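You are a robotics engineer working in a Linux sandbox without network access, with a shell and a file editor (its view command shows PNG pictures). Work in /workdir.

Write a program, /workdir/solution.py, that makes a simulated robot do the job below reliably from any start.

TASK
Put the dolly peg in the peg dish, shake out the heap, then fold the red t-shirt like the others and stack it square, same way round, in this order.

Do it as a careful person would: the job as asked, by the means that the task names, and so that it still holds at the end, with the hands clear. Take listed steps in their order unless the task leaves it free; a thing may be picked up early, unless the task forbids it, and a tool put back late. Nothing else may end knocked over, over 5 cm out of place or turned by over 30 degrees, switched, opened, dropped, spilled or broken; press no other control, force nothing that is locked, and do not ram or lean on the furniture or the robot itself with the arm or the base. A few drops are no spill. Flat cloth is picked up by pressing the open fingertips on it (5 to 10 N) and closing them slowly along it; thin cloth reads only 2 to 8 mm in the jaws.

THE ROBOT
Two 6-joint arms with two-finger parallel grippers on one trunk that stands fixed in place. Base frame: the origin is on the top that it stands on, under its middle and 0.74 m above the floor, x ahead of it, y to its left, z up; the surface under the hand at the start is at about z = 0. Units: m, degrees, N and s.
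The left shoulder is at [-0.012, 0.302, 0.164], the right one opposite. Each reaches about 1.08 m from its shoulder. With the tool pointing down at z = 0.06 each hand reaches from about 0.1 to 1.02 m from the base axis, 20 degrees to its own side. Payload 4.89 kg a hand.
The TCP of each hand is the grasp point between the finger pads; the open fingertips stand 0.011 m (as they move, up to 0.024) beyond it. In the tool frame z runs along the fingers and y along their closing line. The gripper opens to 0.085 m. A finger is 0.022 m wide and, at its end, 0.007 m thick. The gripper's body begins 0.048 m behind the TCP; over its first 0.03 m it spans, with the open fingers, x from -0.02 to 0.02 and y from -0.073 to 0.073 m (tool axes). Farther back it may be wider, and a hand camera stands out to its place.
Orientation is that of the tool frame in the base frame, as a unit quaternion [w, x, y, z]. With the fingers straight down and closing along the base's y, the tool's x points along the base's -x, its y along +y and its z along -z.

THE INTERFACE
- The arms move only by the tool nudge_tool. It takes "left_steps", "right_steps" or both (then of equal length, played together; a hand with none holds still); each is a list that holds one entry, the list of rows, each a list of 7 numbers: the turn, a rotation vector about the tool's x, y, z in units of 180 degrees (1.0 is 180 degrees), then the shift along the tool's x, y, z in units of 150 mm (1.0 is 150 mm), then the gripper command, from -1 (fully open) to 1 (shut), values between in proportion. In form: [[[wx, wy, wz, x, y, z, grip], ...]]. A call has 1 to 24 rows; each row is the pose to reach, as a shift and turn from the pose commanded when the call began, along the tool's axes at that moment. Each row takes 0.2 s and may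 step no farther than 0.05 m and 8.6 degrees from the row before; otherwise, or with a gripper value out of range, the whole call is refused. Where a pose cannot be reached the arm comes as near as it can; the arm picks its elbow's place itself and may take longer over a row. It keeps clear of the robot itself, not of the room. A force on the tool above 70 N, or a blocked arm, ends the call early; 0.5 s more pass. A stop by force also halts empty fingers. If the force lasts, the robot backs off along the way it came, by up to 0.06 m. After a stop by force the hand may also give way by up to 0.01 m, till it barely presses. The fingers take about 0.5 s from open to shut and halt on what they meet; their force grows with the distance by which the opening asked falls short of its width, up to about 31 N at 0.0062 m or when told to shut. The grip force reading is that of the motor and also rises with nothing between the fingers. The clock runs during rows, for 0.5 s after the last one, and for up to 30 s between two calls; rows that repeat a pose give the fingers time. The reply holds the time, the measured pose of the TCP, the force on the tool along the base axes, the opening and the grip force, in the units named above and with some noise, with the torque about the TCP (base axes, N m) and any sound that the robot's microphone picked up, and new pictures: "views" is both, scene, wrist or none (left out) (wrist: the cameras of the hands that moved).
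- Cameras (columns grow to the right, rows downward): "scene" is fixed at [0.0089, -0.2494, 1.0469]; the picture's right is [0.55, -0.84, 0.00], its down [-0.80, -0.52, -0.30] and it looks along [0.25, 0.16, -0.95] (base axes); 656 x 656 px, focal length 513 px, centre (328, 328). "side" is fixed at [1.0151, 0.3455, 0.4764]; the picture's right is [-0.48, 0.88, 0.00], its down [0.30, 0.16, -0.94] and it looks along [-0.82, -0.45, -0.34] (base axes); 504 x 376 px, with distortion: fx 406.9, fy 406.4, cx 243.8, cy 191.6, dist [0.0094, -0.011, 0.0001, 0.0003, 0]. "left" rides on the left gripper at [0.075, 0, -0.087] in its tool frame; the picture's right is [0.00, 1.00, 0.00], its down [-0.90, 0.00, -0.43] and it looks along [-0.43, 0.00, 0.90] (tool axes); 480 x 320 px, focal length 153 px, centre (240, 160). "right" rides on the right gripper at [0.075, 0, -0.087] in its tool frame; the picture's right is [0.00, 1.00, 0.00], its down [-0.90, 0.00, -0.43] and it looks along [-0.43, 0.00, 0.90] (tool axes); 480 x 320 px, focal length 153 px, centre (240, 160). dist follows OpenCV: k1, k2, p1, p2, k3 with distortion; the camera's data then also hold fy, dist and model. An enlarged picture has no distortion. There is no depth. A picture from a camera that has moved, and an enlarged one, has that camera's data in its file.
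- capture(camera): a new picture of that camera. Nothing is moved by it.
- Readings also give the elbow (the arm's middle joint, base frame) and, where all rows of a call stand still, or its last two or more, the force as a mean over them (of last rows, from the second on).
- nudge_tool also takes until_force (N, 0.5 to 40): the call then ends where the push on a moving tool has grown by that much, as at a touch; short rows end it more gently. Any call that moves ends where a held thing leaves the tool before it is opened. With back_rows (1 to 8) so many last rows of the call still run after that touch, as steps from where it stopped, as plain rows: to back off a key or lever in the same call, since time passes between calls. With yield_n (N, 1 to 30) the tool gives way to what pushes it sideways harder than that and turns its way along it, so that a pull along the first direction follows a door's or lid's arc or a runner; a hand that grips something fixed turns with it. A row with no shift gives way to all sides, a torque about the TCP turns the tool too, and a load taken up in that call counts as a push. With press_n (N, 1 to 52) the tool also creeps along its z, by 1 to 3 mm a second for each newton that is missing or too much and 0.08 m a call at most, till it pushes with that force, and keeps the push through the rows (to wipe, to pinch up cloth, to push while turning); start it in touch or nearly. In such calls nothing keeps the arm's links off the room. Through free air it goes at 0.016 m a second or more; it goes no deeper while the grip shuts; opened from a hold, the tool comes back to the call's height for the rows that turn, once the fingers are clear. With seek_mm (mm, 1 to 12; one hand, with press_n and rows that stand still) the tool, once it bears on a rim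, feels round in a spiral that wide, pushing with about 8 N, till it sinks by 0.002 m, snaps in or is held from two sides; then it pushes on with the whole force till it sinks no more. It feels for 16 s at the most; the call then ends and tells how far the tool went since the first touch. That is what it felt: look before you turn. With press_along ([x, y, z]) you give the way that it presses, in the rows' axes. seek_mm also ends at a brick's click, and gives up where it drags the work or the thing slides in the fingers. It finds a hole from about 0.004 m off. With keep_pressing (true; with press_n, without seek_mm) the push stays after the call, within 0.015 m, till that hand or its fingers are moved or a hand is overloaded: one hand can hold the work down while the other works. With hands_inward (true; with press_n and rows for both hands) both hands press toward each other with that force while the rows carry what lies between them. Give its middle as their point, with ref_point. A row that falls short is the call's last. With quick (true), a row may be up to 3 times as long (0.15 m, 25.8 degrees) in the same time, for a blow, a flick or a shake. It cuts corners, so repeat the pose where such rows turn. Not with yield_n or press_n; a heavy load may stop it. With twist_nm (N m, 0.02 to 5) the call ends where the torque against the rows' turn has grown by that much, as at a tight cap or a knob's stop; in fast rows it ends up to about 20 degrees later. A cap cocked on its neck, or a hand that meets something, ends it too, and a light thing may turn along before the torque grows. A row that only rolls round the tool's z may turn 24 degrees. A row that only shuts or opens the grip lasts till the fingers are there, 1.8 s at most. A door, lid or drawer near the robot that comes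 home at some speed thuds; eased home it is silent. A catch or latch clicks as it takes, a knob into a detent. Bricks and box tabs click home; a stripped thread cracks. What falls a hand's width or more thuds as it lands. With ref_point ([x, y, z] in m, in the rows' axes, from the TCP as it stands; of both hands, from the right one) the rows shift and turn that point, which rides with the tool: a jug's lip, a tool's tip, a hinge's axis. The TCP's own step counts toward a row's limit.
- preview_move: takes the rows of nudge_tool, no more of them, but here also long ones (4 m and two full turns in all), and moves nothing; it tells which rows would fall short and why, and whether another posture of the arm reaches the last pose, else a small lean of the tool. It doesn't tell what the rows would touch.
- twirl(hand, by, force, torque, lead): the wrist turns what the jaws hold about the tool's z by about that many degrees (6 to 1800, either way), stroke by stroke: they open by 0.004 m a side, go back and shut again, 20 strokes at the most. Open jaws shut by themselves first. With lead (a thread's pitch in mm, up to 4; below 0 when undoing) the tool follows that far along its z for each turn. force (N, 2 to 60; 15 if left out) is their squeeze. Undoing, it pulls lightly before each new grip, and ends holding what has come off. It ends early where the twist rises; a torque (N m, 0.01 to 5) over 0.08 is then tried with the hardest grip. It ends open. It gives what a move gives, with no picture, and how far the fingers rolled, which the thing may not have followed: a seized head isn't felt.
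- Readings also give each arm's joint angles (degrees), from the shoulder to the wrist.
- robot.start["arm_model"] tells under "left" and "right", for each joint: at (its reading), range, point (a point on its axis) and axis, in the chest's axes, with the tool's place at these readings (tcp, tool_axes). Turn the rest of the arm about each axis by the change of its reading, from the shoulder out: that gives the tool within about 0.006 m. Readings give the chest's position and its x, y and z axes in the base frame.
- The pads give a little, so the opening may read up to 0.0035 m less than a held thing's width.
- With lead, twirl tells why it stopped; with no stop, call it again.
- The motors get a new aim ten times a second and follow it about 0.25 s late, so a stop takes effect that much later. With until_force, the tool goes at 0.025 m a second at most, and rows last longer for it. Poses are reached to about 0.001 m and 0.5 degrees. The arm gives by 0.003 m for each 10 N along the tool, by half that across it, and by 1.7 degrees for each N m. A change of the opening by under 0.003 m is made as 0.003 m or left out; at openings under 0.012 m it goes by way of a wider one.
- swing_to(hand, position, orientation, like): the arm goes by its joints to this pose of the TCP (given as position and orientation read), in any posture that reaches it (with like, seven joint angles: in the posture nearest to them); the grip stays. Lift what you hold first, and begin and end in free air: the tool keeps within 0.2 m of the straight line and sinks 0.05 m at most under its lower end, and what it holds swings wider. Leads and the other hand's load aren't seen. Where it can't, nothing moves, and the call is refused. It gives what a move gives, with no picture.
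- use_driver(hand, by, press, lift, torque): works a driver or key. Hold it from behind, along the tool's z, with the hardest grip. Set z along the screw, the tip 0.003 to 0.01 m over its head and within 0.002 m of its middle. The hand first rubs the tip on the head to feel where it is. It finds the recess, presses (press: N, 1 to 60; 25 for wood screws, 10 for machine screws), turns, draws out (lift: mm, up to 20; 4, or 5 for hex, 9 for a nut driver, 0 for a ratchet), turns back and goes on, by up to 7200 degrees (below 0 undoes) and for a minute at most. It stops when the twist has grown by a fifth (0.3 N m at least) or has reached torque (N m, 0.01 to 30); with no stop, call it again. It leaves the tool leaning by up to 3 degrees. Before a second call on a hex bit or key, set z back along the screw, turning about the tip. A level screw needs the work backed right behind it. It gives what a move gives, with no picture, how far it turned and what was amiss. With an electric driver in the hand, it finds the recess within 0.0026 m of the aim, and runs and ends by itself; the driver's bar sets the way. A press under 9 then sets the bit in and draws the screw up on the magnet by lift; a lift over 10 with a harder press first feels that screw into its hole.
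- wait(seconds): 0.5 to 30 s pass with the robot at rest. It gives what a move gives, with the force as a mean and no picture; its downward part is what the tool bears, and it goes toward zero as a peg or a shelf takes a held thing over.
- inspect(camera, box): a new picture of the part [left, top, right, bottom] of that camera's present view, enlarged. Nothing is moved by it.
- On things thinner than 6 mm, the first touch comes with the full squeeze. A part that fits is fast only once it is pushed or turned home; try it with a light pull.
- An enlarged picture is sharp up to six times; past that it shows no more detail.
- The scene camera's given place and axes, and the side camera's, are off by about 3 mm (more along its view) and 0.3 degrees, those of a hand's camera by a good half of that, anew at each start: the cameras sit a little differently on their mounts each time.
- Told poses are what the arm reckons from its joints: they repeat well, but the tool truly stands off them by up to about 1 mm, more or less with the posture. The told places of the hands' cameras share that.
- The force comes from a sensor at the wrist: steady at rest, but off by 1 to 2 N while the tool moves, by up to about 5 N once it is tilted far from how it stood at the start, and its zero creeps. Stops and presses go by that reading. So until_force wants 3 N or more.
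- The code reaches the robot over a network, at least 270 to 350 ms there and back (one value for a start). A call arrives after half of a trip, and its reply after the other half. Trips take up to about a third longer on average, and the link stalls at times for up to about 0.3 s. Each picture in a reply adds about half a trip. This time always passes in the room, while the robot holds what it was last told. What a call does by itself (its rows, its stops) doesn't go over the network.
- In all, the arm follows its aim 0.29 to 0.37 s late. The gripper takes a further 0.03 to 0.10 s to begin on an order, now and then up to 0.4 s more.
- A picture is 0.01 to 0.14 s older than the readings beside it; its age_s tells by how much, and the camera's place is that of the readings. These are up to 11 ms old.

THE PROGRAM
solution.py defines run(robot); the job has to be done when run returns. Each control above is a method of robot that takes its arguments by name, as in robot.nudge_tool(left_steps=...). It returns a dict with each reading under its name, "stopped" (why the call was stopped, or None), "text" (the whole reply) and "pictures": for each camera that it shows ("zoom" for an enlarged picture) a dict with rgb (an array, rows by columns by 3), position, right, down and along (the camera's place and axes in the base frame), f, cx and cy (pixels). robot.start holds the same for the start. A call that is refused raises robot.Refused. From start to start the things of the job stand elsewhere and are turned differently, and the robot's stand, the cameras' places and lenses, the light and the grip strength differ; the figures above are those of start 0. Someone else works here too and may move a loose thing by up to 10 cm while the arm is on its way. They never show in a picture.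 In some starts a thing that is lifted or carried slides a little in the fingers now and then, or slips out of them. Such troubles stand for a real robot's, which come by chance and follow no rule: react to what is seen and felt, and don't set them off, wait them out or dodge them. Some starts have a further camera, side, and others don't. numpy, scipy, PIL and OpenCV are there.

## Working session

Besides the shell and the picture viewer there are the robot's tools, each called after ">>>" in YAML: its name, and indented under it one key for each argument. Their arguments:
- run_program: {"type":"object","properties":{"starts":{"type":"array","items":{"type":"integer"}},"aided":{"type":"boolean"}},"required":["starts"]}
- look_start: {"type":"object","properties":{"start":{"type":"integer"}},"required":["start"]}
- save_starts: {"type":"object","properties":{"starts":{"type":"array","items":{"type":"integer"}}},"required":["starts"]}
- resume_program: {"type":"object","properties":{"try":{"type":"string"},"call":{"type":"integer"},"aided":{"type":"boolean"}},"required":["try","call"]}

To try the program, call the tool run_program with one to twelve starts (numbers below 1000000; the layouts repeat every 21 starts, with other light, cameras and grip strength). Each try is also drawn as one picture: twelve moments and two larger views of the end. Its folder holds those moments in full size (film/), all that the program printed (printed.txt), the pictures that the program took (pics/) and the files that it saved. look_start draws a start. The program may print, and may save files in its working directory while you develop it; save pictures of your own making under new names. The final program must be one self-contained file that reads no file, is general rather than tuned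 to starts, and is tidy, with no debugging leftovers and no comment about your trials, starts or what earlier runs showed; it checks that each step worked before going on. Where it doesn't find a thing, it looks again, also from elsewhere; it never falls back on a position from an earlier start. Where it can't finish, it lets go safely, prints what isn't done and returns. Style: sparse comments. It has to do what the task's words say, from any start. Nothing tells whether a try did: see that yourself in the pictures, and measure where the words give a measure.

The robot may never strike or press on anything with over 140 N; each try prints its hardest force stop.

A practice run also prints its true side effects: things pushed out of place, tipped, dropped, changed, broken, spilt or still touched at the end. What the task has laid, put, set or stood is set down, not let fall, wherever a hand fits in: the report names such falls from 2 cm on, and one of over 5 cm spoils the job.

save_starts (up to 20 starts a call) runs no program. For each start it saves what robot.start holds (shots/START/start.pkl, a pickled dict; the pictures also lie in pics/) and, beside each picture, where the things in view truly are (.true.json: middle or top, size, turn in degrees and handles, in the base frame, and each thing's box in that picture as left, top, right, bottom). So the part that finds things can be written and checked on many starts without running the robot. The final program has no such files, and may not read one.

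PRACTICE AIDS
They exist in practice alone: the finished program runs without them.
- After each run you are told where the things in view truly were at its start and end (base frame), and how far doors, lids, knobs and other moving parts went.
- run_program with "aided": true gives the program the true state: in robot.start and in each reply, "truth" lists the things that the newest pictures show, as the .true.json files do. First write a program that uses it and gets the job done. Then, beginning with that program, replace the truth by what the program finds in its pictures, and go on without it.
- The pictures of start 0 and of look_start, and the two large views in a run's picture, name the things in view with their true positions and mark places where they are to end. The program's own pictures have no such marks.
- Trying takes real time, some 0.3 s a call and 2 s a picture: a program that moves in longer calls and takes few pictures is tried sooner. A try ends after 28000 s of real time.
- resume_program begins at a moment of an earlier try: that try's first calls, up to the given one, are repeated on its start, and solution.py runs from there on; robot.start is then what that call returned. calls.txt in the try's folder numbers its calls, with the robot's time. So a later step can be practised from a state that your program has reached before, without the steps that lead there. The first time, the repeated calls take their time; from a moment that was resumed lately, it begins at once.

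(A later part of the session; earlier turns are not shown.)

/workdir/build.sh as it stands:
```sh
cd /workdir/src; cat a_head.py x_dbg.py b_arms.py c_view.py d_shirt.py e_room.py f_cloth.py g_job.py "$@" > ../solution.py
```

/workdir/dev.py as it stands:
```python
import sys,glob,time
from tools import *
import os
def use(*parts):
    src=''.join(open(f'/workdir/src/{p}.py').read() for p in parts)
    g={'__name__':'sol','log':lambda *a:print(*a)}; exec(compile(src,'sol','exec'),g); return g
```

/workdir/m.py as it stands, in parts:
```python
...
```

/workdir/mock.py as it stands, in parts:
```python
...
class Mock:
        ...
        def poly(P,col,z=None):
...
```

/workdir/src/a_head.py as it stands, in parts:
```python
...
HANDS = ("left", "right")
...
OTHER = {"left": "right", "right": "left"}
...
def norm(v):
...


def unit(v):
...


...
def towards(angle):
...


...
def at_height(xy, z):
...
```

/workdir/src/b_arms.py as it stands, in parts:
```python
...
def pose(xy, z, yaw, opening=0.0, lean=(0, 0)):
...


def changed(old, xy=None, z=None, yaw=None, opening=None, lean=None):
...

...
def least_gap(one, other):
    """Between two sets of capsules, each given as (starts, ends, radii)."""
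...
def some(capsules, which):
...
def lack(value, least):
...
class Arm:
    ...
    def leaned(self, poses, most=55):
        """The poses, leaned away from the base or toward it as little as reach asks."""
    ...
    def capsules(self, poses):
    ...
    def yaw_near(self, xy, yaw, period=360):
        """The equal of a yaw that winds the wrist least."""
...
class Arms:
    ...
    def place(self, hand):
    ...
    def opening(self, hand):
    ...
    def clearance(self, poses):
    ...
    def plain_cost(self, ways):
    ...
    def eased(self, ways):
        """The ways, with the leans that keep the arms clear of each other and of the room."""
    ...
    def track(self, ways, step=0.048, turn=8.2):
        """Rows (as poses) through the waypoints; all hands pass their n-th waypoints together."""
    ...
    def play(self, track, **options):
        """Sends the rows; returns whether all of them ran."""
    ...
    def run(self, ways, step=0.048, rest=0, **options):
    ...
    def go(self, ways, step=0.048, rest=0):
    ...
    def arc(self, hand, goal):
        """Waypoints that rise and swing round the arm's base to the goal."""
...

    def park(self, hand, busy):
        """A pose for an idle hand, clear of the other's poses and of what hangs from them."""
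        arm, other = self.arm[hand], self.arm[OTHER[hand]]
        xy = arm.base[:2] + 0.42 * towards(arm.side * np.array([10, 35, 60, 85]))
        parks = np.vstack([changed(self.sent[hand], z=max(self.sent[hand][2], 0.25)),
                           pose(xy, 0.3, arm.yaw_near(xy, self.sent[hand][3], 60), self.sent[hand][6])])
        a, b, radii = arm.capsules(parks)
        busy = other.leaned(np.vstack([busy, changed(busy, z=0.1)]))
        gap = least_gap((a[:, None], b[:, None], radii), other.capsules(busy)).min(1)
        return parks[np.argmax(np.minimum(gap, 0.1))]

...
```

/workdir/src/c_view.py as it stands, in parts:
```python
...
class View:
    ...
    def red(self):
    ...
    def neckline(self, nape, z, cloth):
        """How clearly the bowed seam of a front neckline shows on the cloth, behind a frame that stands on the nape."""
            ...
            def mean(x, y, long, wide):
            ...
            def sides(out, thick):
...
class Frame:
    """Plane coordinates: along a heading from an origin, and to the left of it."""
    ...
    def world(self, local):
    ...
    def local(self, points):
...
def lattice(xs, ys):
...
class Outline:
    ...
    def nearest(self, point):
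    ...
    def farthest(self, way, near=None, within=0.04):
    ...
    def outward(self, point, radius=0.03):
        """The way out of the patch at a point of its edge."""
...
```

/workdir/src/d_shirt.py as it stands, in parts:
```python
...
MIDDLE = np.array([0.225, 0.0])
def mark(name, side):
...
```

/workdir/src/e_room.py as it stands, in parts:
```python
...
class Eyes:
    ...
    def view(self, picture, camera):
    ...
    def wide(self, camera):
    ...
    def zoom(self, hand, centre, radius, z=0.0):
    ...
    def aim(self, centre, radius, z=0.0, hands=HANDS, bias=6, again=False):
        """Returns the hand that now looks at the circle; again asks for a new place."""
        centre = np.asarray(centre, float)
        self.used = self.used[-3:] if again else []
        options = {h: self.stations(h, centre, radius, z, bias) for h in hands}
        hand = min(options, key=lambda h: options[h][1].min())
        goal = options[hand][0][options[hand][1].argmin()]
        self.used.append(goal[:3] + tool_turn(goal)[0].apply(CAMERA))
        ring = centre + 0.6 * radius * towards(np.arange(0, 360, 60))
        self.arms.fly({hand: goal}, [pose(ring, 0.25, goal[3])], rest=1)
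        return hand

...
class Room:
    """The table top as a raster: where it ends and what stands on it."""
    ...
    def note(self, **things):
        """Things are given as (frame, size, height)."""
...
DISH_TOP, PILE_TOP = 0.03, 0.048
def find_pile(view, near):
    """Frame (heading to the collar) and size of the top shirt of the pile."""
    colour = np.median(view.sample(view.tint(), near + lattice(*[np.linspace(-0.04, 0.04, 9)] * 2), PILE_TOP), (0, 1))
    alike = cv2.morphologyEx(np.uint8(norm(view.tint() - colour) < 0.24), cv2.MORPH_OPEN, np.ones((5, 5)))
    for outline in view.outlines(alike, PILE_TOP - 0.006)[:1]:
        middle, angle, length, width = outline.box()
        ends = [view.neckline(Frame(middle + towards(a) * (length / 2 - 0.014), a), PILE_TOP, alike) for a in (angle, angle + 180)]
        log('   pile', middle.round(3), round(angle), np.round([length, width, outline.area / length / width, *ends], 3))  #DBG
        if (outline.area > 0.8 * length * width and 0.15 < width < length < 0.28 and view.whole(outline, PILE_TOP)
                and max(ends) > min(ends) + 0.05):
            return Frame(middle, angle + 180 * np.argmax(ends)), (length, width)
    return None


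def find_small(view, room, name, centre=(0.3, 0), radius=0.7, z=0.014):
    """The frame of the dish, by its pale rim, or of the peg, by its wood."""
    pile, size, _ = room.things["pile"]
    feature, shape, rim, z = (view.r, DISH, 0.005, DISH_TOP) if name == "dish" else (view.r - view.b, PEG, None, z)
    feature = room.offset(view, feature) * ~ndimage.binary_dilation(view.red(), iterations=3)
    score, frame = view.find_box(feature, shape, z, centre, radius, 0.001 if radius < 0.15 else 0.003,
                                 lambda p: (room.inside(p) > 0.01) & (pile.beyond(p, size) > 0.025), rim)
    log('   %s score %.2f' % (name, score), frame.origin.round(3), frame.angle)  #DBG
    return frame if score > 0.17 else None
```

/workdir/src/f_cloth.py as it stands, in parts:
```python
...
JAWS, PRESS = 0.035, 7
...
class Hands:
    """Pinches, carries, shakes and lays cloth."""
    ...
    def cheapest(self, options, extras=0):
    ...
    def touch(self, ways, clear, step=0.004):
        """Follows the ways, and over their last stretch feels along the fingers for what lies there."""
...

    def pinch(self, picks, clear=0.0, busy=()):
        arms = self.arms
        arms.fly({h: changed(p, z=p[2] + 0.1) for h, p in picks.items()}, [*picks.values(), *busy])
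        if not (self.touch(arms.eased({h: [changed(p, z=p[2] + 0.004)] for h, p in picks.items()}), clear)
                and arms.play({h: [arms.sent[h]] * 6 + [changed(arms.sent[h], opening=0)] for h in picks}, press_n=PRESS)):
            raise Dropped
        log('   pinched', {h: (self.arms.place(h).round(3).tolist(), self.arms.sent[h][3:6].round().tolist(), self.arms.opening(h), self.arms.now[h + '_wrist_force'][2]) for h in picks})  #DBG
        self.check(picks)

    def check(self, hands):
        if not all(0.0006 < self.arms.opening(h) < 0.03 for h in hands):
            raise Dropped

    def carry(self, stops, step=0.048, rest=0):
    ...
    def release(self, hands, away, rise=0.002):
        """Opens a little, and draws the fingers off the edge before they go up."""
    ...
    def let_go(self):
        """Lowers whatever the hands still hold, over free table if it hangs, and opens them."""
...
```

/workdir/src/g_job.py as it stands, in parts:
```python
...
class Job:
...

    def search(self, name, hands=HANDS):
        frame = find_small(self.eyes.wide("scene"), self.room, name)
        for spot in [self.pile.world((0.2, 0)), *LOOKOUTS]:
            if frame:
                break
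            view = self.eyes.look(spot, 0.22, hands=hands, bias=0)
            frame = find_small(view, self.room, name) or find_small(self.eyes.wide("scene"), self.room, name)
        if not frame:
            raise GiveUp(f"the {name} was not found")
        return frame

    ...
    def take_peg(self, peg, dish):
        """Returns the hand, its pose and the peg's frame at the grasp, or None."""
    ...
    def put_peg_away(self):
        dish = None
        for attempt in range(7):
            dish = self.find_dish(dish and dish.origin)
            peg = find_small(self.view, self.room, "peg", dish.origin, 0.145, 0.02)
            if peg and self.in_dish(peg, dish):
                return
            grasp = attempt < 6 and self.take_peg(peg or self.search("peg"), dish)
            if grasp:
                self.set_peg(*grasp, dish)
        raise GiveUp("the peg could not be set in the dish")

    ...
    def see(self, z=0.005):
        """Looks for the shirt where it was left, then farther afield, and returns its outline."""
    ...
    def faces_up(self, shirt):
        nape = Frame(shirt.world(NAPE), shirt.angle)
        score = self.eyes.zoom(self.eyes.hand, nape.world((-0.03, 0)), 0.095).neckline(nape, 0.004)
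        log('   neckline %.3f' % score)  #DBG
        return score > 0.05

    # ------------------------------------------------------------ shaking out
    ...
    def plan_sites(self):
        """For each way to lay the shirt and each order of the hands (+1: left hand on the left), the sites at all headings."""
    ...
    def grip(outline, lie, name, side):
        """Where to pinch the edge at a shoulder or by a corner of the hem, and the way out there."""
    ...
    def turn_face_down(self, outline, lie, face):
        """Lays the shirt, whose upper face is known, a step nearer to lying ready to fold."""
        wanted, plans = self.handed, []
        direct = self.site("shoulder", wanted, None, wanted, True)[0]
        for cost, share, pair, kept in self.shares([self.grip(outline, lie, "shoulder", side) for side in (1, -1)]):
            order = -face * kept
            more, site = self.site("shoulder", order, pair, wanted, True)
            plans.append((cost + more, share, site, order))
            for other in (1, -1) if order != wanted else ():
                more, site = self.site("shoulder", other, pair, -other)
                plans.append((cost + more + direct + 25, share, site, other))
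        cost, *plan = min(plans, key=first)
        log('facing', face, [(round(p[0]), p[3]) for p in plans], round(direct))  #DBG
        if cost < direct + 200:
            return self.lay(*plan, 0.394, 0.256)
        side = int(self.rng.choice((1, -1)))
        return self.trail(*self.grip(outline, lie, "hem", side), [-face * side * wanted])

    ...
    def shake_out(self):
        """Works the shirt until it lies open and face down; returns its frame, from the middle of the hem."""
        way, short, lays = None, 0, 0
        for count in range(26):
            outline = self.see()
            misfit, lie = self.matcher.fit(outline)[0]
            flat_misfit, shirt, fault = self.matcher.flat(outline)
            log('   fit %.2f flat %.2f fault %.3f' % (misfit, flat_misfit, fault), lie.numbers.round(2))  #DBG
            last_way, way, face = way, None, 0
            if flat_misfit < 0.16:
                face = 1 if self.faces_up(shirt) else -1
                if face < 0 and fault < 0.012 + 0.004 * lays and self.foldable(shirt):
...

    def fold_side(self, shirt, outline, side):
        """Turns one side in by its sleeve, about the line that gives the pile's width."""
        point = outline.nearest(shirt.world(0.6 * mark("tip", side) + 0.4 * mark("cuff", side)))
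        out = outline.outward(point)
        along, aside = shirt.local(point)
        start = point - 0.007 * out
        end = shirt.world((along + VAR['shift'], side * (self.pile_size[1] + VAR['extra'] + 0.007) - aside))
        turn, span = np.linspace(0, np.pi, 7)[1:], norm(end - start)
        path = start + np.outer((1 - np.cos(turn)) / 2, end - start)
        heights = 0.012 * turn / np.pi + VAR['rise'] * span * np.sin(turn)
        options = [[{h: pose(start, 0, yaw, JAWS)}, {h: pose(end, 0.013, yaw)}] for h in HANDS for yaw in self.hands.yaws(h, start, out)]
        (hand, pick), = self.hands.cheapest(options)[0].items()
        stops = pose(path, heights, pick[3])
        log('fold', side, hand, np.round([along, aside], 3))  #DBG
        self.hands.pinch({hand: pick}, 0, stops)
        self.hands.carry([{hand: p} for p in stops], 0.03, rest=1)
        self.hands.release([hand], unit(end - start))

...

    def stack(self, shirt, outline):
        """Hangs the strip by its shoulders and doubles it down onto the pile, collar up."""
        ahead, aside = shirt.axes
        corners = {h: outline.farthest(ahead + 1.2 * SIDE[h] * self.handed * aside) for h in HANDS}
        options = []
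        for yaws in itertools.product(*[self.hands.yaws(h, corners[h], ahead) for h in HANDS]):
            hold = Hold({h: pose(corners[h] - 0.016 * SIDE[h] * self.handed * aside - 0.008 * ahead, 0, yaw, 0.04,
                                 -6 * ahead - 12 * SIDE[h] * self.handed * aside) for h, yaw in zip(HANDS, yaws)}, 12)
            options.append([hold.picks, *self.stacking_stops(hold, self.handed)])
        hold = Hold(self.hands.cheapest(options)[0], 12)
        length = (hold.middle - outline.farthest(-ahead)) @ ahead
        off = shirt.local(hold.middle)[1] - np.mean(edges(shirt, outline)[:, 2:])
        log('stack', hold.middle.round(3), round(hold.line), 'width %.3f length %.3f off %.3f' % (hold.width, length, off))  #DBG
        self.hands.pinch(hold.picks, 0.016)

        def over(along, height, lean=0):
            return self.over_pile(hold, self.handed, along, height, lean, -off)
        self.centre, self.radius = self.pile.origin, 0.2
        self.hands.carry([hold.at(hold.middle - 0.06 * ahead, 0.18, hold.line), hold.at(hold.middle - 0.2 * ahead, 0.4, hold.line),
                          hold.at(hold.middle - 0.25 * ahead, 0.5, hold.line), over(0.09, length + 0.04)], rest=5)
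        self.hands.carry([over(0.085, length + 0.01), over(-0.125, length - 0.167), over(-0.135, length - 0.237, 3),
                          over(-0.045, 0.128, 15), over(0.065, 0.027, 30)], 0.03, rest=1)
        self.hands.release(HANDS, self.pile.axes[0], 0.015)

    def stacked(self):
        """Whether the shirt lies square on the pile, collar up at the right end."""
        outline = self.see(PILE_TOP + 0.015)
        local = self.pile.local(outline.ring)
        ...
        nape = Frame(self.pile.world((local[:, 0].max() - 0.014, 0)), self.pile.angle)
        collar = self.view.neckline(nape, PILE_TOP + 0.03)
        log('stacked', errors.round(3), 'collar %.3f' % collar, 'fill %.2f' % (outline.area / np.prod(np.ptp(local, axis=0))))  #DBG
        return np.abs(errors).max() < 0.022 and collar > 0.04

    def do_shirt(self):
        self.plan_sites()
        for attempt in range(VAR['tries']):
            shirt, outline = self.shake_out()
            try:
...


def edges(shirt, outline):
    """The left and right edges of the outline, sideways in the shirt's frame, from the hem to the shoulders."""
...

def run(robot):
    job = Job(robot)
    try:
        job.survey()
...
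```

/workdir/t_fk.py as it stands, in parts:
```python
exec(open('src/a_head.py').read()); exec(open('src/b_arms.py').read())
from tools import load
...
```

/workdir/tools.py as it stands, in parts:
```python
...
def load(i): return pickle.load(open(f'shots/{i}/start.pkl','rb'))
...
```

View /workdir/v/a.jpg

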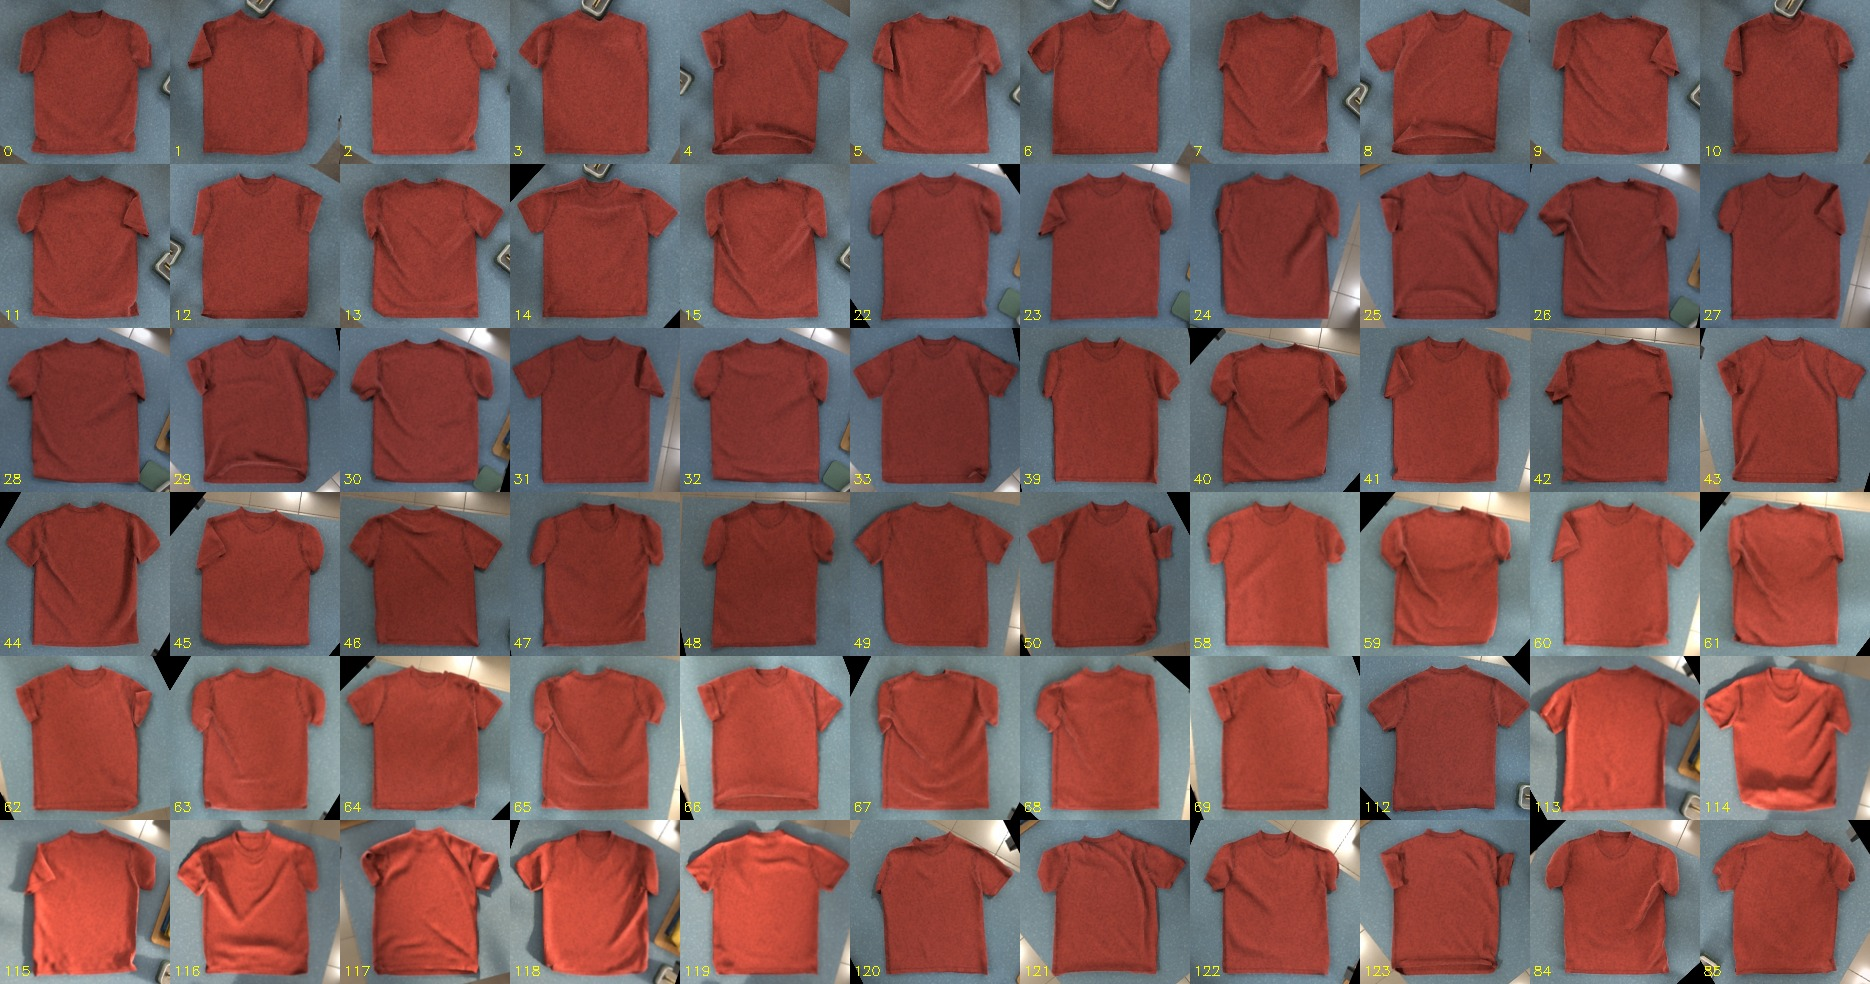

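```bash
cd /workdir && python3 - <<'E'
p='src/e_room.py'; s=open(p).read()
s=s.replace("max(ends) > min(ends) + 0.05","max(ends) > min(ends) + 0.022")
s=s.replace("""        ring = centre + 0.6 * radius * towards(np.arange(0, 360, 60))
        self.arms.fly({hand: goal}, [pose(ring, 0.25, goal[3])], rest=1)
""","""        ring = at_height(centre + 0.8 * radius * towards(np.arange(0, 360, 45)), z)
        self.arms.fly({hand: goal}, sight=(ring, self.used[-1] + 0 * ring, np.zeros(len(ring))), rest=1)
""")
open(p,'w').write(s)

p='src/b_arms.py'; s=open(p).read()
old=s[s.index("    def park(self"):]
new='''    def park(self, hand, busy, sight):
        """A pose for an idle hand, clear of the other's poses, of what hangs from them and of lines of sight."""
        arm, other = self.arm[hand], self.arm[OTHER[hand]]
        xy = arm.base[:2] + 0.42 * towards(arm.side * np.array([10, 35, 60, 85, 110]))
        parks = np.vstack([changed(self.sent[hand], z=max(self.sent[hand][2], 0.25)),
                           pose(xy, 0.3, arm.yaw_near(xy, self.sent[hand][3], 60), self.sent[hand][6])])
        a, b, radii = arm.capsules(parks)
        busy = other.leaned(np.vstack([busy, changed(busy, z=0.1)]))
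        gap = least_gap((a[:, None], b[:, None], radii), other.capsules(busy)).min(1)
        hiding = lack(least_gap(some((a, b, radii), slice(1, None)), sight), 0.04) if sight else 0
        return parks[np.argmin(2 * lack(gap, 0.1) + hiding + 0.001 * np.arange(len(parks)))]

    def untangle(self):
        """Draws both hands up and back toward their own sides."""
        goals = {h: changed(p, p[:2] + 0.12 * unit(self.arm[h].base[:2] + (0.3, 0) - p[:2]), max(p[2], 0.2)) for h, p in self.sent.items()}
        self.go({h: [changed(self.sent[h], z=goal[2]), goal] for h, goal in goals.items()})

    def fly(self, goals, busy=(), sight=None, rest=0):
        """Brings free hands to their goals, together or in turn; a hand without a goal makes room."""
        goals = dict(goals)
        for h in set(HANDS) - set(goals):
            goals[h] = self.park(h, np.vstack([goals[OTHER[h]], *busy]), sight)
        for _ in range(4):
            ways = {h: self.arc(h, goals[h]) for h in HANDS}
            orders = [ways] + [{h: np.vstack([ways[h], [goals[h]] * 3]), OTHER[h]: ways[OTHER[h]][[0, 0, 0, 0, 1, 2, 3]]}
                               for h in HANDS]
            costs = [self.plain_cost(self.track(order, 0.1, 40))[1].max() + 10 * bool(k) for k, order in enumerate(orders)]
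            for k in np.argsort(costs):
                ways = self.eased(orders[k])
                if self.clearance(self.track(ways)).min() > min(0.015, self.clearance({})[0] - 0.003):
                    return self.run(ways, 0.1, rest, quick=True)
            log('   UNTANGLE', {h: (self.sent[h].round(2).tolist(), goals[h].round(2).tolist()) for h in HANDS})  #DBG
            self.untangle()
        return False
'''
s=s.replace(old,new); open(p,'w').write(s)

p='src/f_cloth.py'; s=open(p).read()
old=s[s.index("    def pinch(self"):s.index("    def check(self")]
new='''    def pinch(self, picks, clear=0.0, busy=()):
        arms = self.arms
        if not (arms.fly({h: changed(p, z=p[2] + 0.1) for h, p in picks.items()}, [*picks.values(), *busy])
                and self.touch(arms.eased({h: [changed(p, z=p[2] + 0.004)] for h, p in picks.items()}), clear)):
            raise Dropped
        closing = {h: changed([arms.sent[h]] * 9, opening=arms.sent[h][6] * np.r_[[1] * 5, 0.8, 0.6, 0.4, 0]) for h in picks}
        if not arms.play(closing, press_n=PRESS):
            arms.run({h: [changed(arms.sent[h], z=arms.sent[h][2] + 0.002, opening=0)] for h in picks}, rest=2)
        log('   pinched', {h: (self.arms.place(h).round(3).tolist(), self.arms.sent[h][3:6].round().tolist(), self.arms.opening(h), self.arms.now[h + '_wrist_force'][2]) for h in picks})  #DBG
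        self.check(picks)

'''
s=s.replace(old,new); open(p,'w').write(s)

p='src/g_job.py'; s=open(p).read()
s=s.replace("""        score = self.eyes.zoom(self.eyes.hand, nape.world((-0.03, 0)), 0.095).neckline(nape, 0.004)
""","""        view = self.eyes.zoom(self.eyes.hand, nape.world((-0.035, 0)), 0.1)
        score = view.neckline(nape, 0.004, view.red())
""").replace("return score > 0.05\n","return score > 0.055\n")
s=s.replace("self.view.neckline(nape, PILE_TOP + 0.03)","self.view.neckline(nape, PILE_TOP + 0.03, self.view.red())")
s=s.replace("if cost < direct + 200:","if cost < direct + 110:")
old=s[s.index("    def fold_side(self"):s.index("    def stack(self")]
new='''    def fold_grip(self, shirt, outline, name, side):
        """Start, way out and end of a point of the edge that is turned in."""
        ahead, aside = shirt.axes * [[1], [side]]
        if name == "hem":
            corner = outline.farthest(aside - 0.6 * ahead, shirt.world(mark(name, side)), 0.08)
            point = outline.nearest(corner + 0.02 * ahead + 0.005 * aside)
            out = aside
        else:
            point = outline.farthest(aside, shirt.world((0.32, side * 0.22)), 0.1)
            band = outline.ring[(norm(outline.ring - point) < 0.06) & ((point - outline.ring) @ aside < 0.02)]
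            point = outline.nearest(band.mean(0))
            out = outline.outward(point)
        along, far = shirt.local(point) * (1, side)
        end = shirt.world((along + VAR['shift'] * (name != "hem"), side * (self.pile_size[1] + VAR['extra'] + 0.007 - far)))
        log('   grip', name, np.round([along, far], 3))  #DBG
        return point - 0.007 * out, out, end

    def fold_side(self, shirt, outline, side, names):
        """Turns one side in about the line that gives the pile's width."""
        grips, options = [self.fold_grip(shirt, outline, name, side) for name in names], []
        for hands in itertools.permutations(HANDS, len(names)):
            for yaws in itertools.product(*[self.hands.yaws(h, *grip[:2]) for h, grip in zip(hands, grips)]):
                options.append([{h: pose(grip[k], z, yaw, JAWS) for h, grip, yaw in zip(hands, grips, yaws)} for k, z in ((0, 0), (2, 0.011))])
        picks, ends = self.hands.cheapest(options)
        turn, ways = np.linspace(0, np.pi, 7)[1:], {}
        for h, pick in picks.items():
            start, end = pick[:2], ends[h][:2]
            ways[h] = pose(start + np.outer((1 - np.cos(turn)) / 2, end - start),
                           0.012 * turn / np.pi + VAR['rise'] * norm(end - start) * np.sin(turn), pick[3])
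        log('fold', side, names, list(picks))  #DBG
        self.hands.pinch(picks, 0, list(ways.values()))
        self.hands.carry([{h: way[k] for h, way in ways.items()} for k in range(len(turn))], 0.03, rest=1)
        self.hands.release(picks, -side * shirt.axes[1])

    def fold_sides(self, shirt, outline):
        self.centre, self.radius = shirt.world(MIDDLE), 0.28
        for side in (1, -1):
            for names in VAR['folds']:
                try:
                    self.fold_side(shirt, outline, side, names)
                except Dropped:
                    log('   DROPPED', [self.arms.opening(h) for h in HANDS])  #DBG
                    self.hands.let_go()
                outline = self.see()
                log('   edges', edges(shirt, outline).round(3).tolist())  #DBG
        return outline

'''
s=s.replace(old,new)
s=s.replace("""        self.plan_sites()
        for attempt""","""        self.plan_sites()
        dump(self)  #DBG
        for attempt""")
s=s.replace("for count in range(26):","for count in range(VAR['steps']):")
s=s.replace("""over(0.09, length + 0.04)], rest=5)
        self.hands.carry([over(0.085, length + 0.01), over(-0.125""","""over(0.07, length + 0.04)], rest=5)
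        self.hands.carry([over(0.065, length + 0.01), over(-0.125""")
s=s.replace("""            peg = find_small(self.view, self.room, "peg", dish.origin, 0.145, 0.02)
""","""            peg = find_small(self.view, self.room, "peg", dish.origin, 0.145, 0.02, 0.12)
""")
s=s.replace("""            grasp = attempt < 6 and self.take_peg(peg or self.search("peg"), dish)""","""            grasp = attempt < 6 and self.take_peg(self.search("peg", near=peg), dish)""")
s=s.replace("""    def search(self, name, hands=HANDS):
        frame = find_small(self.eyes.wide("scene"), self.room, name)
""","""    def search(self, name, hands=HANDS, near=None):
        frame = find_small(self.eyes.wide("scene"), self.room, name) or near
""")
s=s.replace("def run(robot):\n    job = Job(robot)","def run(robot):\n    if dev(robot): return  #DBG\n    job = Job(robot)")
open(p,'w').write(s)
p='src/e_room.py'; s=open(p).read()
s=s.replace("radius=0.7, z=0.014):","radius=0.7, z=0.014, least=0.17):").replace("score > 0.17 else","score > least else")
open(p,'w').write(s)
open('src/x_dbg.py','w').write('''import time as _t, os as _os, pickle as _pk, sys as _sys
_T0 = _t.time(); _LOG = []
VAR = dict(shift=0.0, extra=0.012, rise=0.3, tries=1, steps=11, folds=[("sleeve", "hem")])
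def log(*a):
    line = ' '.join(str(x) for x in a); _LOG.append(line)
    if VAR.get('print'): print(line)
    else: open('log.txt', 'a').write(line + '\\n')
def truth(arms):
    return [(x.get('lies_open'), x.get('top_z')) for x in arms.now.get('truth', []) if x['name'] == 'red t-shirt'] or ''
np.set_printoptions(suppress=True, linewidth=200)
def dump(job):
    if VAR.get('mock'): return
    r = job.room; F = lambda f: (f.origin, f.angle)
    _pk.dump(dict(model=job.robot.start['arm_model'], edge=r.edge.astype('f4'), fixed=r.fixed, things={k: (F(v[0]), *v[1:]) for k, v in r.things.items()},
                  pile_size=job.pile_size), open('state.pkl', 'wb'))
def revive(robot, path, centre, radius=0.3):
    d = _pk.load(open(path, 'rb'))
    class R:
        start = {**robot.start, 'arm_model': d['model']}
        def __getattr__(s, k): return getattr(robot, k)
    job = Job(R())
    r = job.room = Room.__new__(Room)
    r.cells = r.CORNER + r.CELL * lattice(*map(np.arange, r.SHAPE)); r.edge, r.fixed, r.things = d['edge'], d['fixed'], {}
    r.note(**{k: (Frame(*v[0]), *v[1:]) for k, v in d['things'].items()})
    job.pile, job.pile_size = r.things['pile'][0], d['pile_size']
    job.arms.ground, job.hands = r.height, Hands(job.arms, r)
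    job.centre, job.radius = np.array(centre, float), radius
    job.plan_sites()
    return job
exec(open('/workdir/src/x_dev.py').read()) if False else None
''')
open('src/x_dev.py','w').write('''def dev(robot):
    if VAR.get('mock'): return False
    try: log('cwd', _os.getcwd(), _os.path.exists('/workdir/src/x_dev.py'))
    except Exception as e: log(e)
    k = int(abs(robot.start['left_position'][0] * 1e4 + robot.start['right_position'][1] * 1e4)) % 4
    VAR['folds'] = [[("sleeve", "hem")], [("sleeve",), ("hem",)], [("hem",), ("sleeve",)], [("sleeve", "hem")]][k]
    log('VAR', VAR)
    return False
''')
E
sed -i '/^exec(open/d' src/x_dbg.py; sed -i 's/x_dbg.py b_arms/x_dbg.py x_dev.py b_arms/' build.sh; sh build.sh; grep -n "VAR" m.py mock.py; grep -n "neckline\|faces_up" mock.py m.py
```

```text
m.py:3:solution.VAR['print']=len(sys.argv)<3 or sys.argv[2]=='v'
m.py:4:if not solution.VAR['print']: solution.log=lambda *a:solution._LOG.append(' '.join(map(str,a)))
m.py:7:    m=Mock(i,layout(i),verbose=solution.VAR['print']); t=time.time()
```

```bash
cd /workdir && sed -i "3a solution.VAR['mock']=1" m.py && cat m.py && sed -n 1,68p mock.py && sed -n 105,200p mock.py
```

```text
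from mock import *
import solution, traceback
solution.VAR['print']=len(sys.argv)<3 or sys.argv[2]=='v'
solution.VAR['mock']=1
if not solution.VAR['print']: solution.log=lambda *a:solution._LOG.append(' '.join(map(str,a)))
for i in map(int,sys.argv[1].split(',')):
    solution._LOG.clear()
    m=Mock(i,layout(i),verbose=solution.VAR['print']); t=time.time()
    try: solution.run(m)
    except Exception: traceback.print_exc()
    L=solution._LOG
    print('==',i,'cpu %.0f sim %.0f'%(time.time()-t,m.t),' '.join(l.split()[0] for l in L if not l.startswith((' ','see'))),[l for l in L if l.startswith("hande")],m.warn[:2],sorted(set(w[1][:9] for w in m.warn)),len(m.warn),flush=True)
    open('v/mock%d.txt'%i,'w').write('\n'.join(L))
m.sheet(6,36)
from dev import *
from scipy.spatial.transform import Rotation as R
from scipy.spatial import Delaunay
import scipy.sparse as sp
from scipy.sparse.csgraph import shortest_path
G=use('a_head','b_arms','c_view','d_shirt'); norm,unit,towards,across,at_height,Frame,View=[G[k] for k in 'norm unit towards across at_height Frame View'.split()]
class Refused(Exception): pass
class Cloth:
    def __init__(s,rng):
        P=G['PATTERN']; o=G['Outline'](P); B=[]
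        for a,b in zip(P,np.roll(P,-1,0)):
            n=max(1,int(round(norm(b-a)/.022))); B+=[a+(b-a)*k/n for k in range(n)]
        I=[(x,y+.011*(i%2)) for i,x in enumerate(np.arange(0,.44,.019)) for y in np.arange(-.242,.24,.022)]
        U=np.array(B+[p for p in I if o.depth(p)>.011]); T=Delaunay(U).simplices
        T=T[[o.depth(U[t].mean(0))>.001 for t in T]]
        E=np.unique(np.sort(np.vstack([T[:,[0,1]],T[:,[1,2]],T[:,[0,2]]]),1),axis=0)
        s.U,s.T,s.E=U,T,E; s.L=norm(U[E[:,0]]-U[E[:,1]]); n=len(U)
        s.D=sp.csr_matrix((np.r_[np.ones(len(E)),-np.ones(len(E))],(np.r_[np.arange(len(E)),np.arange(len(E))],E.T.ravel())),(len(E),n))
        s.Dt=(sp.diags(1.5/np.asarray(abs(s.D).sum(0)).ravel())@s.D.T).tocsr()
        d=norm(U[:,None]-U); s.geo=shortest_path(np.where(d<.06,d,0))
        s.X=at_height(U,0); s.V=0*s.X; s.rng=rng; s.held={}; s.still=0
    def step(s,grips,floor,n=8,dt=.025):
        if not s.held and s.still>3: return
        s.still=0 if s.held else s.still+1
        for k in range(n):
            X0=s.X; X=X0+(s.V*.7+[0,0,-4*dt])*dt+s.rng.normal(0,1e-4,X0.shape)*[.2,.2,1]
            fl=floor(X0[:,:2]); pins=[]
            for h,(ids,off) in s.held.items():
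                a,b=grips[h]; pins.append((ids,a+(b-a)*(k+1)/n+off))
            for it in range(14):
                d=s.D@X; l=np.sqrt((d*d).sum(1))+1e-9
                X=X-s.Dt@(d*(1-s.L/l)[:,None])*.9
                if it%5==0:
                    for ids,p in pins:
                        r=X-p[0]; l=norm(r)+1e-9; X=p[0]+r*np.minimum(1,s.geo[ids[0]]*1.01/l)[:,None]
                for ids,p in pins: X[ids]=p
                pen=np.maximum(fl-X[:,2],0); X[:,2]+=pen
                m=X[:,:2]-X0[:,:2]; X[:,:2]-=m*np.minimum(1,.8*pen/(norm(m)+1e-9))[:,None]
            s.V=(X-X0)/dt; s.X=X
class Mock:
    Refused=Refused
    def __init__(s,i,lay,flat=None,seed=0,verbose=True):
        st=load(i); s.rng=np.random.default_rng(seed+i); s.lay=lay; s.t=0; s.n=0; s.warn=[]; s.verbose=verbose; s.cloth_t=0
        s.p={h:np.array(st[h+'_position'],float) for h in ('left','right')}
        s.R={h:R.from_quat(np.roll(st[h+'_orientation'],-1)) for h in s.p}; s.o={h:.085 for h in s.p}
        s.scene=st['pictures']['scene']; s.c=Cloth(s.rng); s.pegheld=None; s.frames=[]; s.st=st
        s.start=st; s.A=G['Arms'](s); c=s.c
        if flat: c.X=at_height(Frame(flat[:2],flat[2]).world((c.U-G['MIDDLE'])*(1,flat[3])),0)
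        else:
            c.X=at_height(Frame(lay['heap'],s.rng.uniform(0,360)).world(c.U-G['MIDDLE']),0); k=s.rng.integers(len(c.U)); c.held={'left':([k],np.zeros((1,3)))}
            way=np.vstack([np.linspace(c.X[k],[*lay['heap'],.55],14),np.linspace([*lay['heap'],.55],[*lay['heap'],.02],24)+s.rng.normal(0,.015,(24,3))])
            for a,b in zip(way,way[1:]): c.step({'left':(a,b)},lambda p:0*p[:,0])
            c.held={}; c.X=at_height(lay['heap']+(c.U-G['MIDDLE'])*.38@Frame((0,0),s.rng.uniform(0,360)).axes,0); c.V*=0; c.still=10
        s.start={**st,**s.reply(),'pictures':{k:s.render(k) for k in ('scene','left','right')}}
    def w(s,t):
        s.warn.append((s.n,t))
        if s.verbose: print('   MOCK',s.n,t)
    def floor(s,p):
        l=np.abs(Frame(s.lay['pile'][:2],s.lay['pile'][2]).local(p)); return .05*((l[:,0]<.115)&(l[:,1]<.095))
    def reply(s,stopped=None,text=''):
        s.n+=1; r=dict(time_s=round(s.t,1),stopped=stopped,text=text,pictures={})
        for h in s.p:
            o=s.o[h] if s.o[h]>.016 else .016 if s.pegheld and s.pegheld[0]==h else max(s.o[h],.003*(h in s.c.held))
            r.update({h+'_position':s.p[h].round(4).tolist(),h+'_orientation':np.roll(s.R[h].as_quat(),1).tolist(),h+'_opening':o,h+'_wrist_force':[0,0,0],h+'_grasp_force':0})
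        return r
    def poses(s):
        s.A.now.update(s.reply()); s.n-=1
        for h in s.p: s.A.sent[h][6]=s.o[h]; s.A.reread(h)
        if not c.held and c.still==9:
            off=[p for p in c.X if G['Outline'](s.lay['table']).depth(p[:2])<-.04] ; c.still=10
            if off: s.w('over edge %d'%len(off))
        s.t+=.8
        return s.reply(stopped)
    def ideal(s,tips):
        c=s.c; T=[t[:2] for t in tips.values()]; ids=[c.held[g][0][0] for g in tips]
        if len(T)==1 and s.top<.2:
            n=unit(T[0]-s.p0[:2]); m=(T[0]+s.p0[:2])/2; X=s.X0[:,:2]; d=np.minimum((X-m)@n,0); X=X-2*d[:,None]*n
        elif len(T)==1:
            a=unit(c.X[:,:2].mean(0)-T[0]); r=c.U-c.U[ids[0]]; far=unit(r[norm(r).argmax()]); X=T[0]+norm(r)[:,None]*a*.98+(r@across(far))[:,None]*across(a)*.4
        else:
            if s.floor(np.array(T)).any():
                F=Frame(s.lay['pile'][:2],s.lay['pile'][2]); u=c.U.copy(); u[:,1]=np.clip(u[:,1],-.094,.094)*np.sign((c.U[ids[0],1]-c.U[ids[1],1])*(F.local(T[0])-F.local(T[1]))[1]); u[:,0]=abs(u[:,0]-.21)-.112
                c.X=at_height(F.world(u),.05+.02*(c.U[:,0]>.21)); c.V*=0; c.still=9; return
            e=unit(T[0]-T[1]); m=(T[0]+T[1])/2; n=across(e); n*=np.sign((c.X[:,:2].mean(0)-m)@n); A,B=c.U[ids]; r=c.U-(A+B)/2; ee=unit(A-B); d=r@across(ee); d*=np.sign(d.mean())
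            if d.min()<-.075: d=abs(d)
            X=m+(r@ee)[:,None]*e+d[:,None]*n
        c.X=at_height(X,s.floor(X)); c.V*=0; c.still=9
    def wait(s,seconds): s.t+=seconds; return s.reply()
    def cam(s,name):
        if name in('scene','side'): return {k:s.scene[k] for k in s.scene if k!='rgb'},(656,656)
        q=s.R[name]
        return dict(position=s.p[name]+q.apply([.075,0,-.087]),right=q.apply([0,1,0]),down=q.apply(unit([-.9,0,-.43])),along=q.apply(unit([-.43,0,.9])),f=153,cx=240,cy=160),(480,320)
    def render(s,name,box=None):
        c,(W,H)=s.cam(name)
        if box is not None:
            assert all(isinstance(b,int) for b in box) and 0<=box[0]<box[2]<=W and 0<=box[1]<box[3]<=H,box
            k=min(W/(box[2]-box[0]),H/(box[3]-box[1])); c.update(f=c['f']*k,cx=W/2+(c['cx']-(box[0]+box[2])/2)*k,cy=H/2+(c['cy']-(box[1]+box[3])/2)*k)
        im=np.full((H,W,3),(150,135,120),np.uint8); c['rgb']=im; v=View(c); L=s.lay
        def px(P): return np.int32(np.clip(v.pixel(P),-2e4,2e4)*16)
        def poly(P,col,z=None):
            P=P if z is None else at_height(P,z); d=(P-v.position)@v.axes[2]
            if d.max()<.03: return
            if d.min()<.03:
                Q=[]
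                for a,b,u,w in zip(P,np.roll(P,-1,0),d-.03,np.roll(d,-1)-.03):
                    if u>0: Q.append(a)
                    if u*w<0: Q.append(a+(b-a)*u/(u-w))
                P=np.array(Q)
            cv2.fillPoly(im,[px(P)],col,shift=4)
        rect=lambda q,a,b:Frame(q[:2],q[2]).world(np.array([[1,1],[1,-1],[-1,-1],[-1,1]])*(a/2,b/2))
        poly(L['table'],(95,125,150),0); poly(rect(L['pile'],.246,.216),(150,100,60),.008); poly(rect(L['pile'],.229,.189),(20,50,80),.028); poly(rect(L['pile'],.229,.189),(160,130,35),.045)
        arc=lambda a,b:np.c_[-a*np.cos(np.linspace(-1.4,1.4,16)),b*np.sin(np.linspace(-1.4,1.4,16))]
        poly(Frame(L['pile'][:2],L['pile'][2]).world(arc(.06,.06)+[.111,0]),(130,105,28),.048)
        if 'board' in L: poly(rect(L['board'],.251,.072),(75,100,80),.008)
        poly(rect(L['dish'],.125,.066),(200,200,195),.03); poly(rect(L['dish'],.115,.056),(160,160,155),.03); poly(rect(L['peg'],.097,.016),(190,165,120),.016+(s.p[s.pegheld[0]][2]-.016 if s.pegheld else 0))
        X=s.c.X
        for t in s.c.T: poly(X[t],(150,55,48))
        k=np.argmin(norm(s.c.U[s.c.T].mean(1)-[.37,0])); t=s.c.T[k]; a,b=s.c.U[t[1:]]-s.c.U[t[0]]
        if np.cross(X[t[1]]-X[t[0]],X[t[2]]-X[t[0]])@(v.position-X[t[0]])*(a[0]*b[1]-a[1]*b[0])>0:
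            from scipy.interpolate import LinearNDInterpolator as LI
            poly(np.nan_to_num(LI(s.c.U,X)(arc(.06,.06)*[1,.97]+[.428,0]-[.004,0])),(120,43,38))
        ps=s.poses()
        for h in s.p:
            A,B,_=s.A.arm[h].capsules(ps[h])
            for j,(a,b,r) in enumerate(zip(A[0],B[0],G['Arm'].RADII)):
                if h==name and j>6: continue
                for p in np.linspace(a,b,14):
                    d=(p-v.position)@v.axes[2]
                    if d>.08: cv2.circle(im,tuple(int(t) for t in px(p)),int(16*v.f*r*.9/d),(110,150,180) if j<4 else (50,50,50),-1,shift=4)
        if name in s.p: poly(s.p[name]+s.R[name].apply([[0,.02+s.o[name]/2,.015],[0,-.02-s.o[name]/2,.015],[.02,-.08,-.07],[.02,.08,-.07]]),(15,15,15))
        c['rgb']=np.clip(im+s.rng.normal(0,2,im.shape),0,255).astype(np.uint8); s.t+=.4
        return c
    def capture(s,camera): return {**s.reply(),'pictures':{camera:s.render(camera)}}
    def inspect(s,camera,box):
        p=s.render(camera,box); s.frames.append((s.n,p)); return {**s.reply(),'pictures':{'zoom':p}}
    def sheet(s,n=6,last=24):
        ims=[]
        for k,p in s.frames[-last:]:
            im=cv2.resize(p['rgb'][...,::-1],(300,int(300*p['rgb'].shape[0]/p['rgb'].shape[1]))); cv2.putText(im,str(k),(3,14),0,.5,(0,255,255),1); ims.append(im)
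        cv2.imwrite('v/a.jpg',sheet(ims,n))
def layout(i):
    L=json.load(open('lay2.json'))[str(i%21)]; L['table']=np.array(L['table']); L['pile'][2]+=90; L.pop('board',None); return L
```

```bash
cd /workdir && sed -n 69,104p mock.py
```

```text
        return s.A.sent
    def nudge_tool(s,left_steps=None,right_steps=None,quick=False,press_n=None,until_force=None,views=None,**kw):
        rows={h:np.array(v[0]) for h,v in (('left',left_steps),('right',right_steps)) if v}
        n=len(next(iter(rows.values()))); assert 1<=n<=24 and all(len(r)==n for r in rows.values())
        goal={h:(s.p[h]+s.R[h].apply(r[:,3:6]*.15),s.R[h]*R.from_rotvec(r[:,:3]*np.pi),(1-r[:,6])/2*.085) for h,r in rows.items()}
        for h,r in rows.items():
            k=3 if quick else 1; q=R.from_rotvec(np.vstack([[0,0,0],r[:,:3]])*np.pi)
            if norm(np.diff(np.vstack([[0,0,0],r[:,3:6]]),axis=0)).max()*.15>.05*k or np.degrees((q[:-1].inv()*q[1:]).magnitude()).max()>8.6*k or abs(r[:,6]).max()>1: raise Refused('row')
        stopped=None; c=s.c; sink=dict.fromkeys(rows,0)
        for k in range(n):
            tip=lambda h:s.p[h]+s.R[h].apply([0,0,.02]); old={h:tip(h) for h in s.p}
            for h,(P,Q,O) in goal.items():
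                s.R[h]=Q[k]; s.p[h]=P[k].copy(); was=s.o[h]; s.o[h]=O[k]
                ground=s.floor(P[k][None,:2])[0]; low=P[k][2]+Q[k].apply([0,0,0.023])[2]-abs(Q[k].apply([0,1,0])[2])*O[k]/2-ground
                if press_n and low<.08: s.p[h]+=Q[k].apply([0,0,1])*(low-.002)/-Q[k].apply([0,0,1])[2]
                elif low<-.002 and not until_force: s.w('%s tips %.3f under'%(h,low))
                elif low<.002 and until_force and P[k][2]<old[h][2]+.02: s.p[h][2]-=low; stopped='the force on the tool changed by as much as was asked'
                if O[k]<.012<=was:
                    l=s.R[h].inv().apply(c.X-tip(h)); ids=np.nonzero((abs(l[:,0])<.014)&(abs(l[:,1])<was/2)&(l[:,2]<.012))[0]
                    if len(ids): ids=ids[np.argsort(norm(l[ids]))]; c.held[h]=(ids,(c.X[ids]-tip(h))*.3); old[h]=tip(h); s.X0=c.X.copy(); s.top=0; s.p0=tip(h)
                    elif norm(tip(h)[:2]-s.lay['peg'][:2])<.03 and s.p[h][2]<.04: s.pegheld=(h,s.lay['peg'][2]-s.poses()[h][3])
                if O[k]>.012 and h in c.held: s.ideal({g:tip(g) for g in c.held}); c.held={}
                if O[k]>.018 and s.pegheld and s.pegheld[0]==h: s.pegheld=None
            if s.pegheld: h=s.pegheld[0]; s.lay['peg']=[*tip(h)[:2],s.poses()[h][3]+s.pegheld[1]]
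            c.step({h:(old[h],tip(h)) for h in s.p},s.floor); s.t+=.2; s.cloth_t+=.2*(c.still<4)
            s.top=max(getattr(s,'top',0),*[s.p[g][2] for g in c.held],0)
            ps=s.poses(); gap=s.A.clearance({})[0]
            if gap<0: s.w('gap %.3f'%gap)
            for h in rows:
                if s.A.arm[h].slack(ps[h])[0]<-.02: s.w(h+' reach %s'%ps[h].round(2).tolist())
                if abs(ps[h][3]-s.A.arm[h].solve(ps[h])['swing'][0])>170: s.w(h+' twist')
            if len(c.held)==2:
                over=norm(tip('left')-tip('right'))-c.geo[np.ix_(c.held['left'][0],c.held['right'][0])].min()
                if until_force and over>0: stopped='the force on the tool changed by as much as was asked'
                if over>.05: s.w('overstretched %.3f'%over)
            if stopped: break
```

```bash
cd /workdir && python3 - <<'E'
p='mock.py'; s=open(p).read()
s=s.replace("""        elif len(T)==1:
            a=unit""","""        elif s.top<.2:
            n=unit(T[-1]-s.p0[:2]); m=(T[-1]+s.p0[:2])/2; X=s.X0[:,:2]; d=np.minimum((X-m)@n,0); X=X-2*d[:,None]*n
        elif len(T)==1:
            a=unit""")
s=s.replace("""            poly(np.nan_to_num(LI(s.c.U,X)(arc(.06,.06)*[1,.97]+[.428,0]-[.004,0])),(120,43,38))""","""            poly(np.nan_to_num(LI(s.c.U,X)(np.vstack([arc(.066,.06)[1:-1],arc(.062,.056)[-2:0:-1]])+[.424,0])),(120,43,38))""")
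s=s.replace("poly(Frame(L['pile'][:2],L['pile'][2]).world(arc(.06,.06)+[.111,0]),(130,105,28),.048)","poly(Frame(L['pile'][:2],L['pile'][2]).world(np.vstack([arc(.066,.06),arc(.062,.056)[::-1]])+[.111,0]),(130,105,28),.048)")
open(p,'w').write(s)
E
(python3 m.py 0,1,2,5,3 q > v/m1.txt &  python3 m.py 8,10,14,20,6 q > v/m2.txt; wait); cat v/m1.txt v/m2.txt | cut -c1-400; for i in 0 1 2 5 3 8 10 14 20 6; do echo $i; grep -B1 "^fold" v/mock$i.txt | cut -c1-150 | grep -v "^--"; done
```

```text
Not done: the shirt would not lie open
== 0 cpu 23 sim 197 handedness trail ends lay shoulder lay shoulder lay shoulder lay shoulder lay shoulder lay shoulder lay shoulder lay shoulder lay shoulder lay ['handedness [175.  50. 309. 214. 108.  26. 128.  66.]'] [] [] 0
Not done: the shirt would not lie open
== 1 cpu 27 sim 215 handedness trail trail ends lay shoulder lay shoulder lay shoulder lay shoulder lay shoulder lay shoulder lay shoulder lay shoulder lay ['handedness [ 17.  20.   7.   4. 102.  86.  84.  78.]'] [] [] 0
Not done: the shirt would not lie open
== 2 cpu 21 sim 205 handedness trail trail ends lay shoulder lay shoulder lay shoulder lay shoulder lay shoulder lay shoulder lay shoulder lay shoulder lay ['handedness [  9. 120.  13. 115.  28. 158.  31. 161.]'] [] [] 0
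Not done: the shirt would not lie open
== 5 cpu 27 sim 247 handedness trail trail ends lay shoulder lay shoulder lay shoulder lay shoulder lay shoulder lay shoulder lay shoulder lay shoulder lay ['handedness [  2. 347.  15. 350.   9. 374.  19. 378.]'] [] [] 0
Not done: the shirt would not lie open
== 3 cpu 20 sim 221 handedness trail trail ends lay shoulder lay shoulder lay shoulder lay shoulder lay shoulder lay shoulder lay shoulder lay shoulder lay ['handedness [24. 22.  9.  4. 96. 67. 75. 60.]'] [] [] 0
Not done: the shirt would not lie open
== 8 cpu 21 sim 264 handedness trail trail ends lay shoulder lay shoulder lay shoulder lay shoulder lay shoulder lay shoulder lay shoulder lay shoulder lay ['handedness [34. 34. 14.  8. 78. 72. 51. 54.]'] [] [] 0
Not done: the shirt would not lie open
== 10 cpu 22 sim 218 handedness trail ends lay shoulder lay shoulder lay shoulder lay shoulder lay shoulder lay shoulder lay shoulder lay shoulder lay shoulder lay ['handedness [ 18. 123.  20. 124. 117. 213.  76. 172.]'] [] [] 0
Not done: the shirt would not lie open
== 14 cpu 21 sim 216 handedness trail trail ends lay shoulder lay shoulder lay shoulder lay shoulder lay shoulder lay shoulder lay shoulder lay shoulder lay ['handedness [ 13.  93.  18.  94.  42. 122.  58. 167.]'] [] [] 0
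Not done: the shirt would not lie open
== 20 cpu 30 sim 230 handedness trail ends lay shoulder lay shoulder lay shoulder lay shoulder lay shoulder lay shoulder lay shoulder lay shoulder lay shoulder lay ['handedness [  6. 231.  22. 237.  19. 279.  27. 285.]'] [] [] 0
Not done: the shirt would not lie open
== 6 cpu 23 sim 218 handedness trail trail ends lay shoulder lay shoulder lay shoulder lay shoulder lay shoulder lay shoulder lay shoulder lay shoulder lay ['handedness [ 17.  18.  10.   5. 124.  97. 110.  98.]'] [] [] 0
0
1
2
5
3
8
10
14
20
6
```

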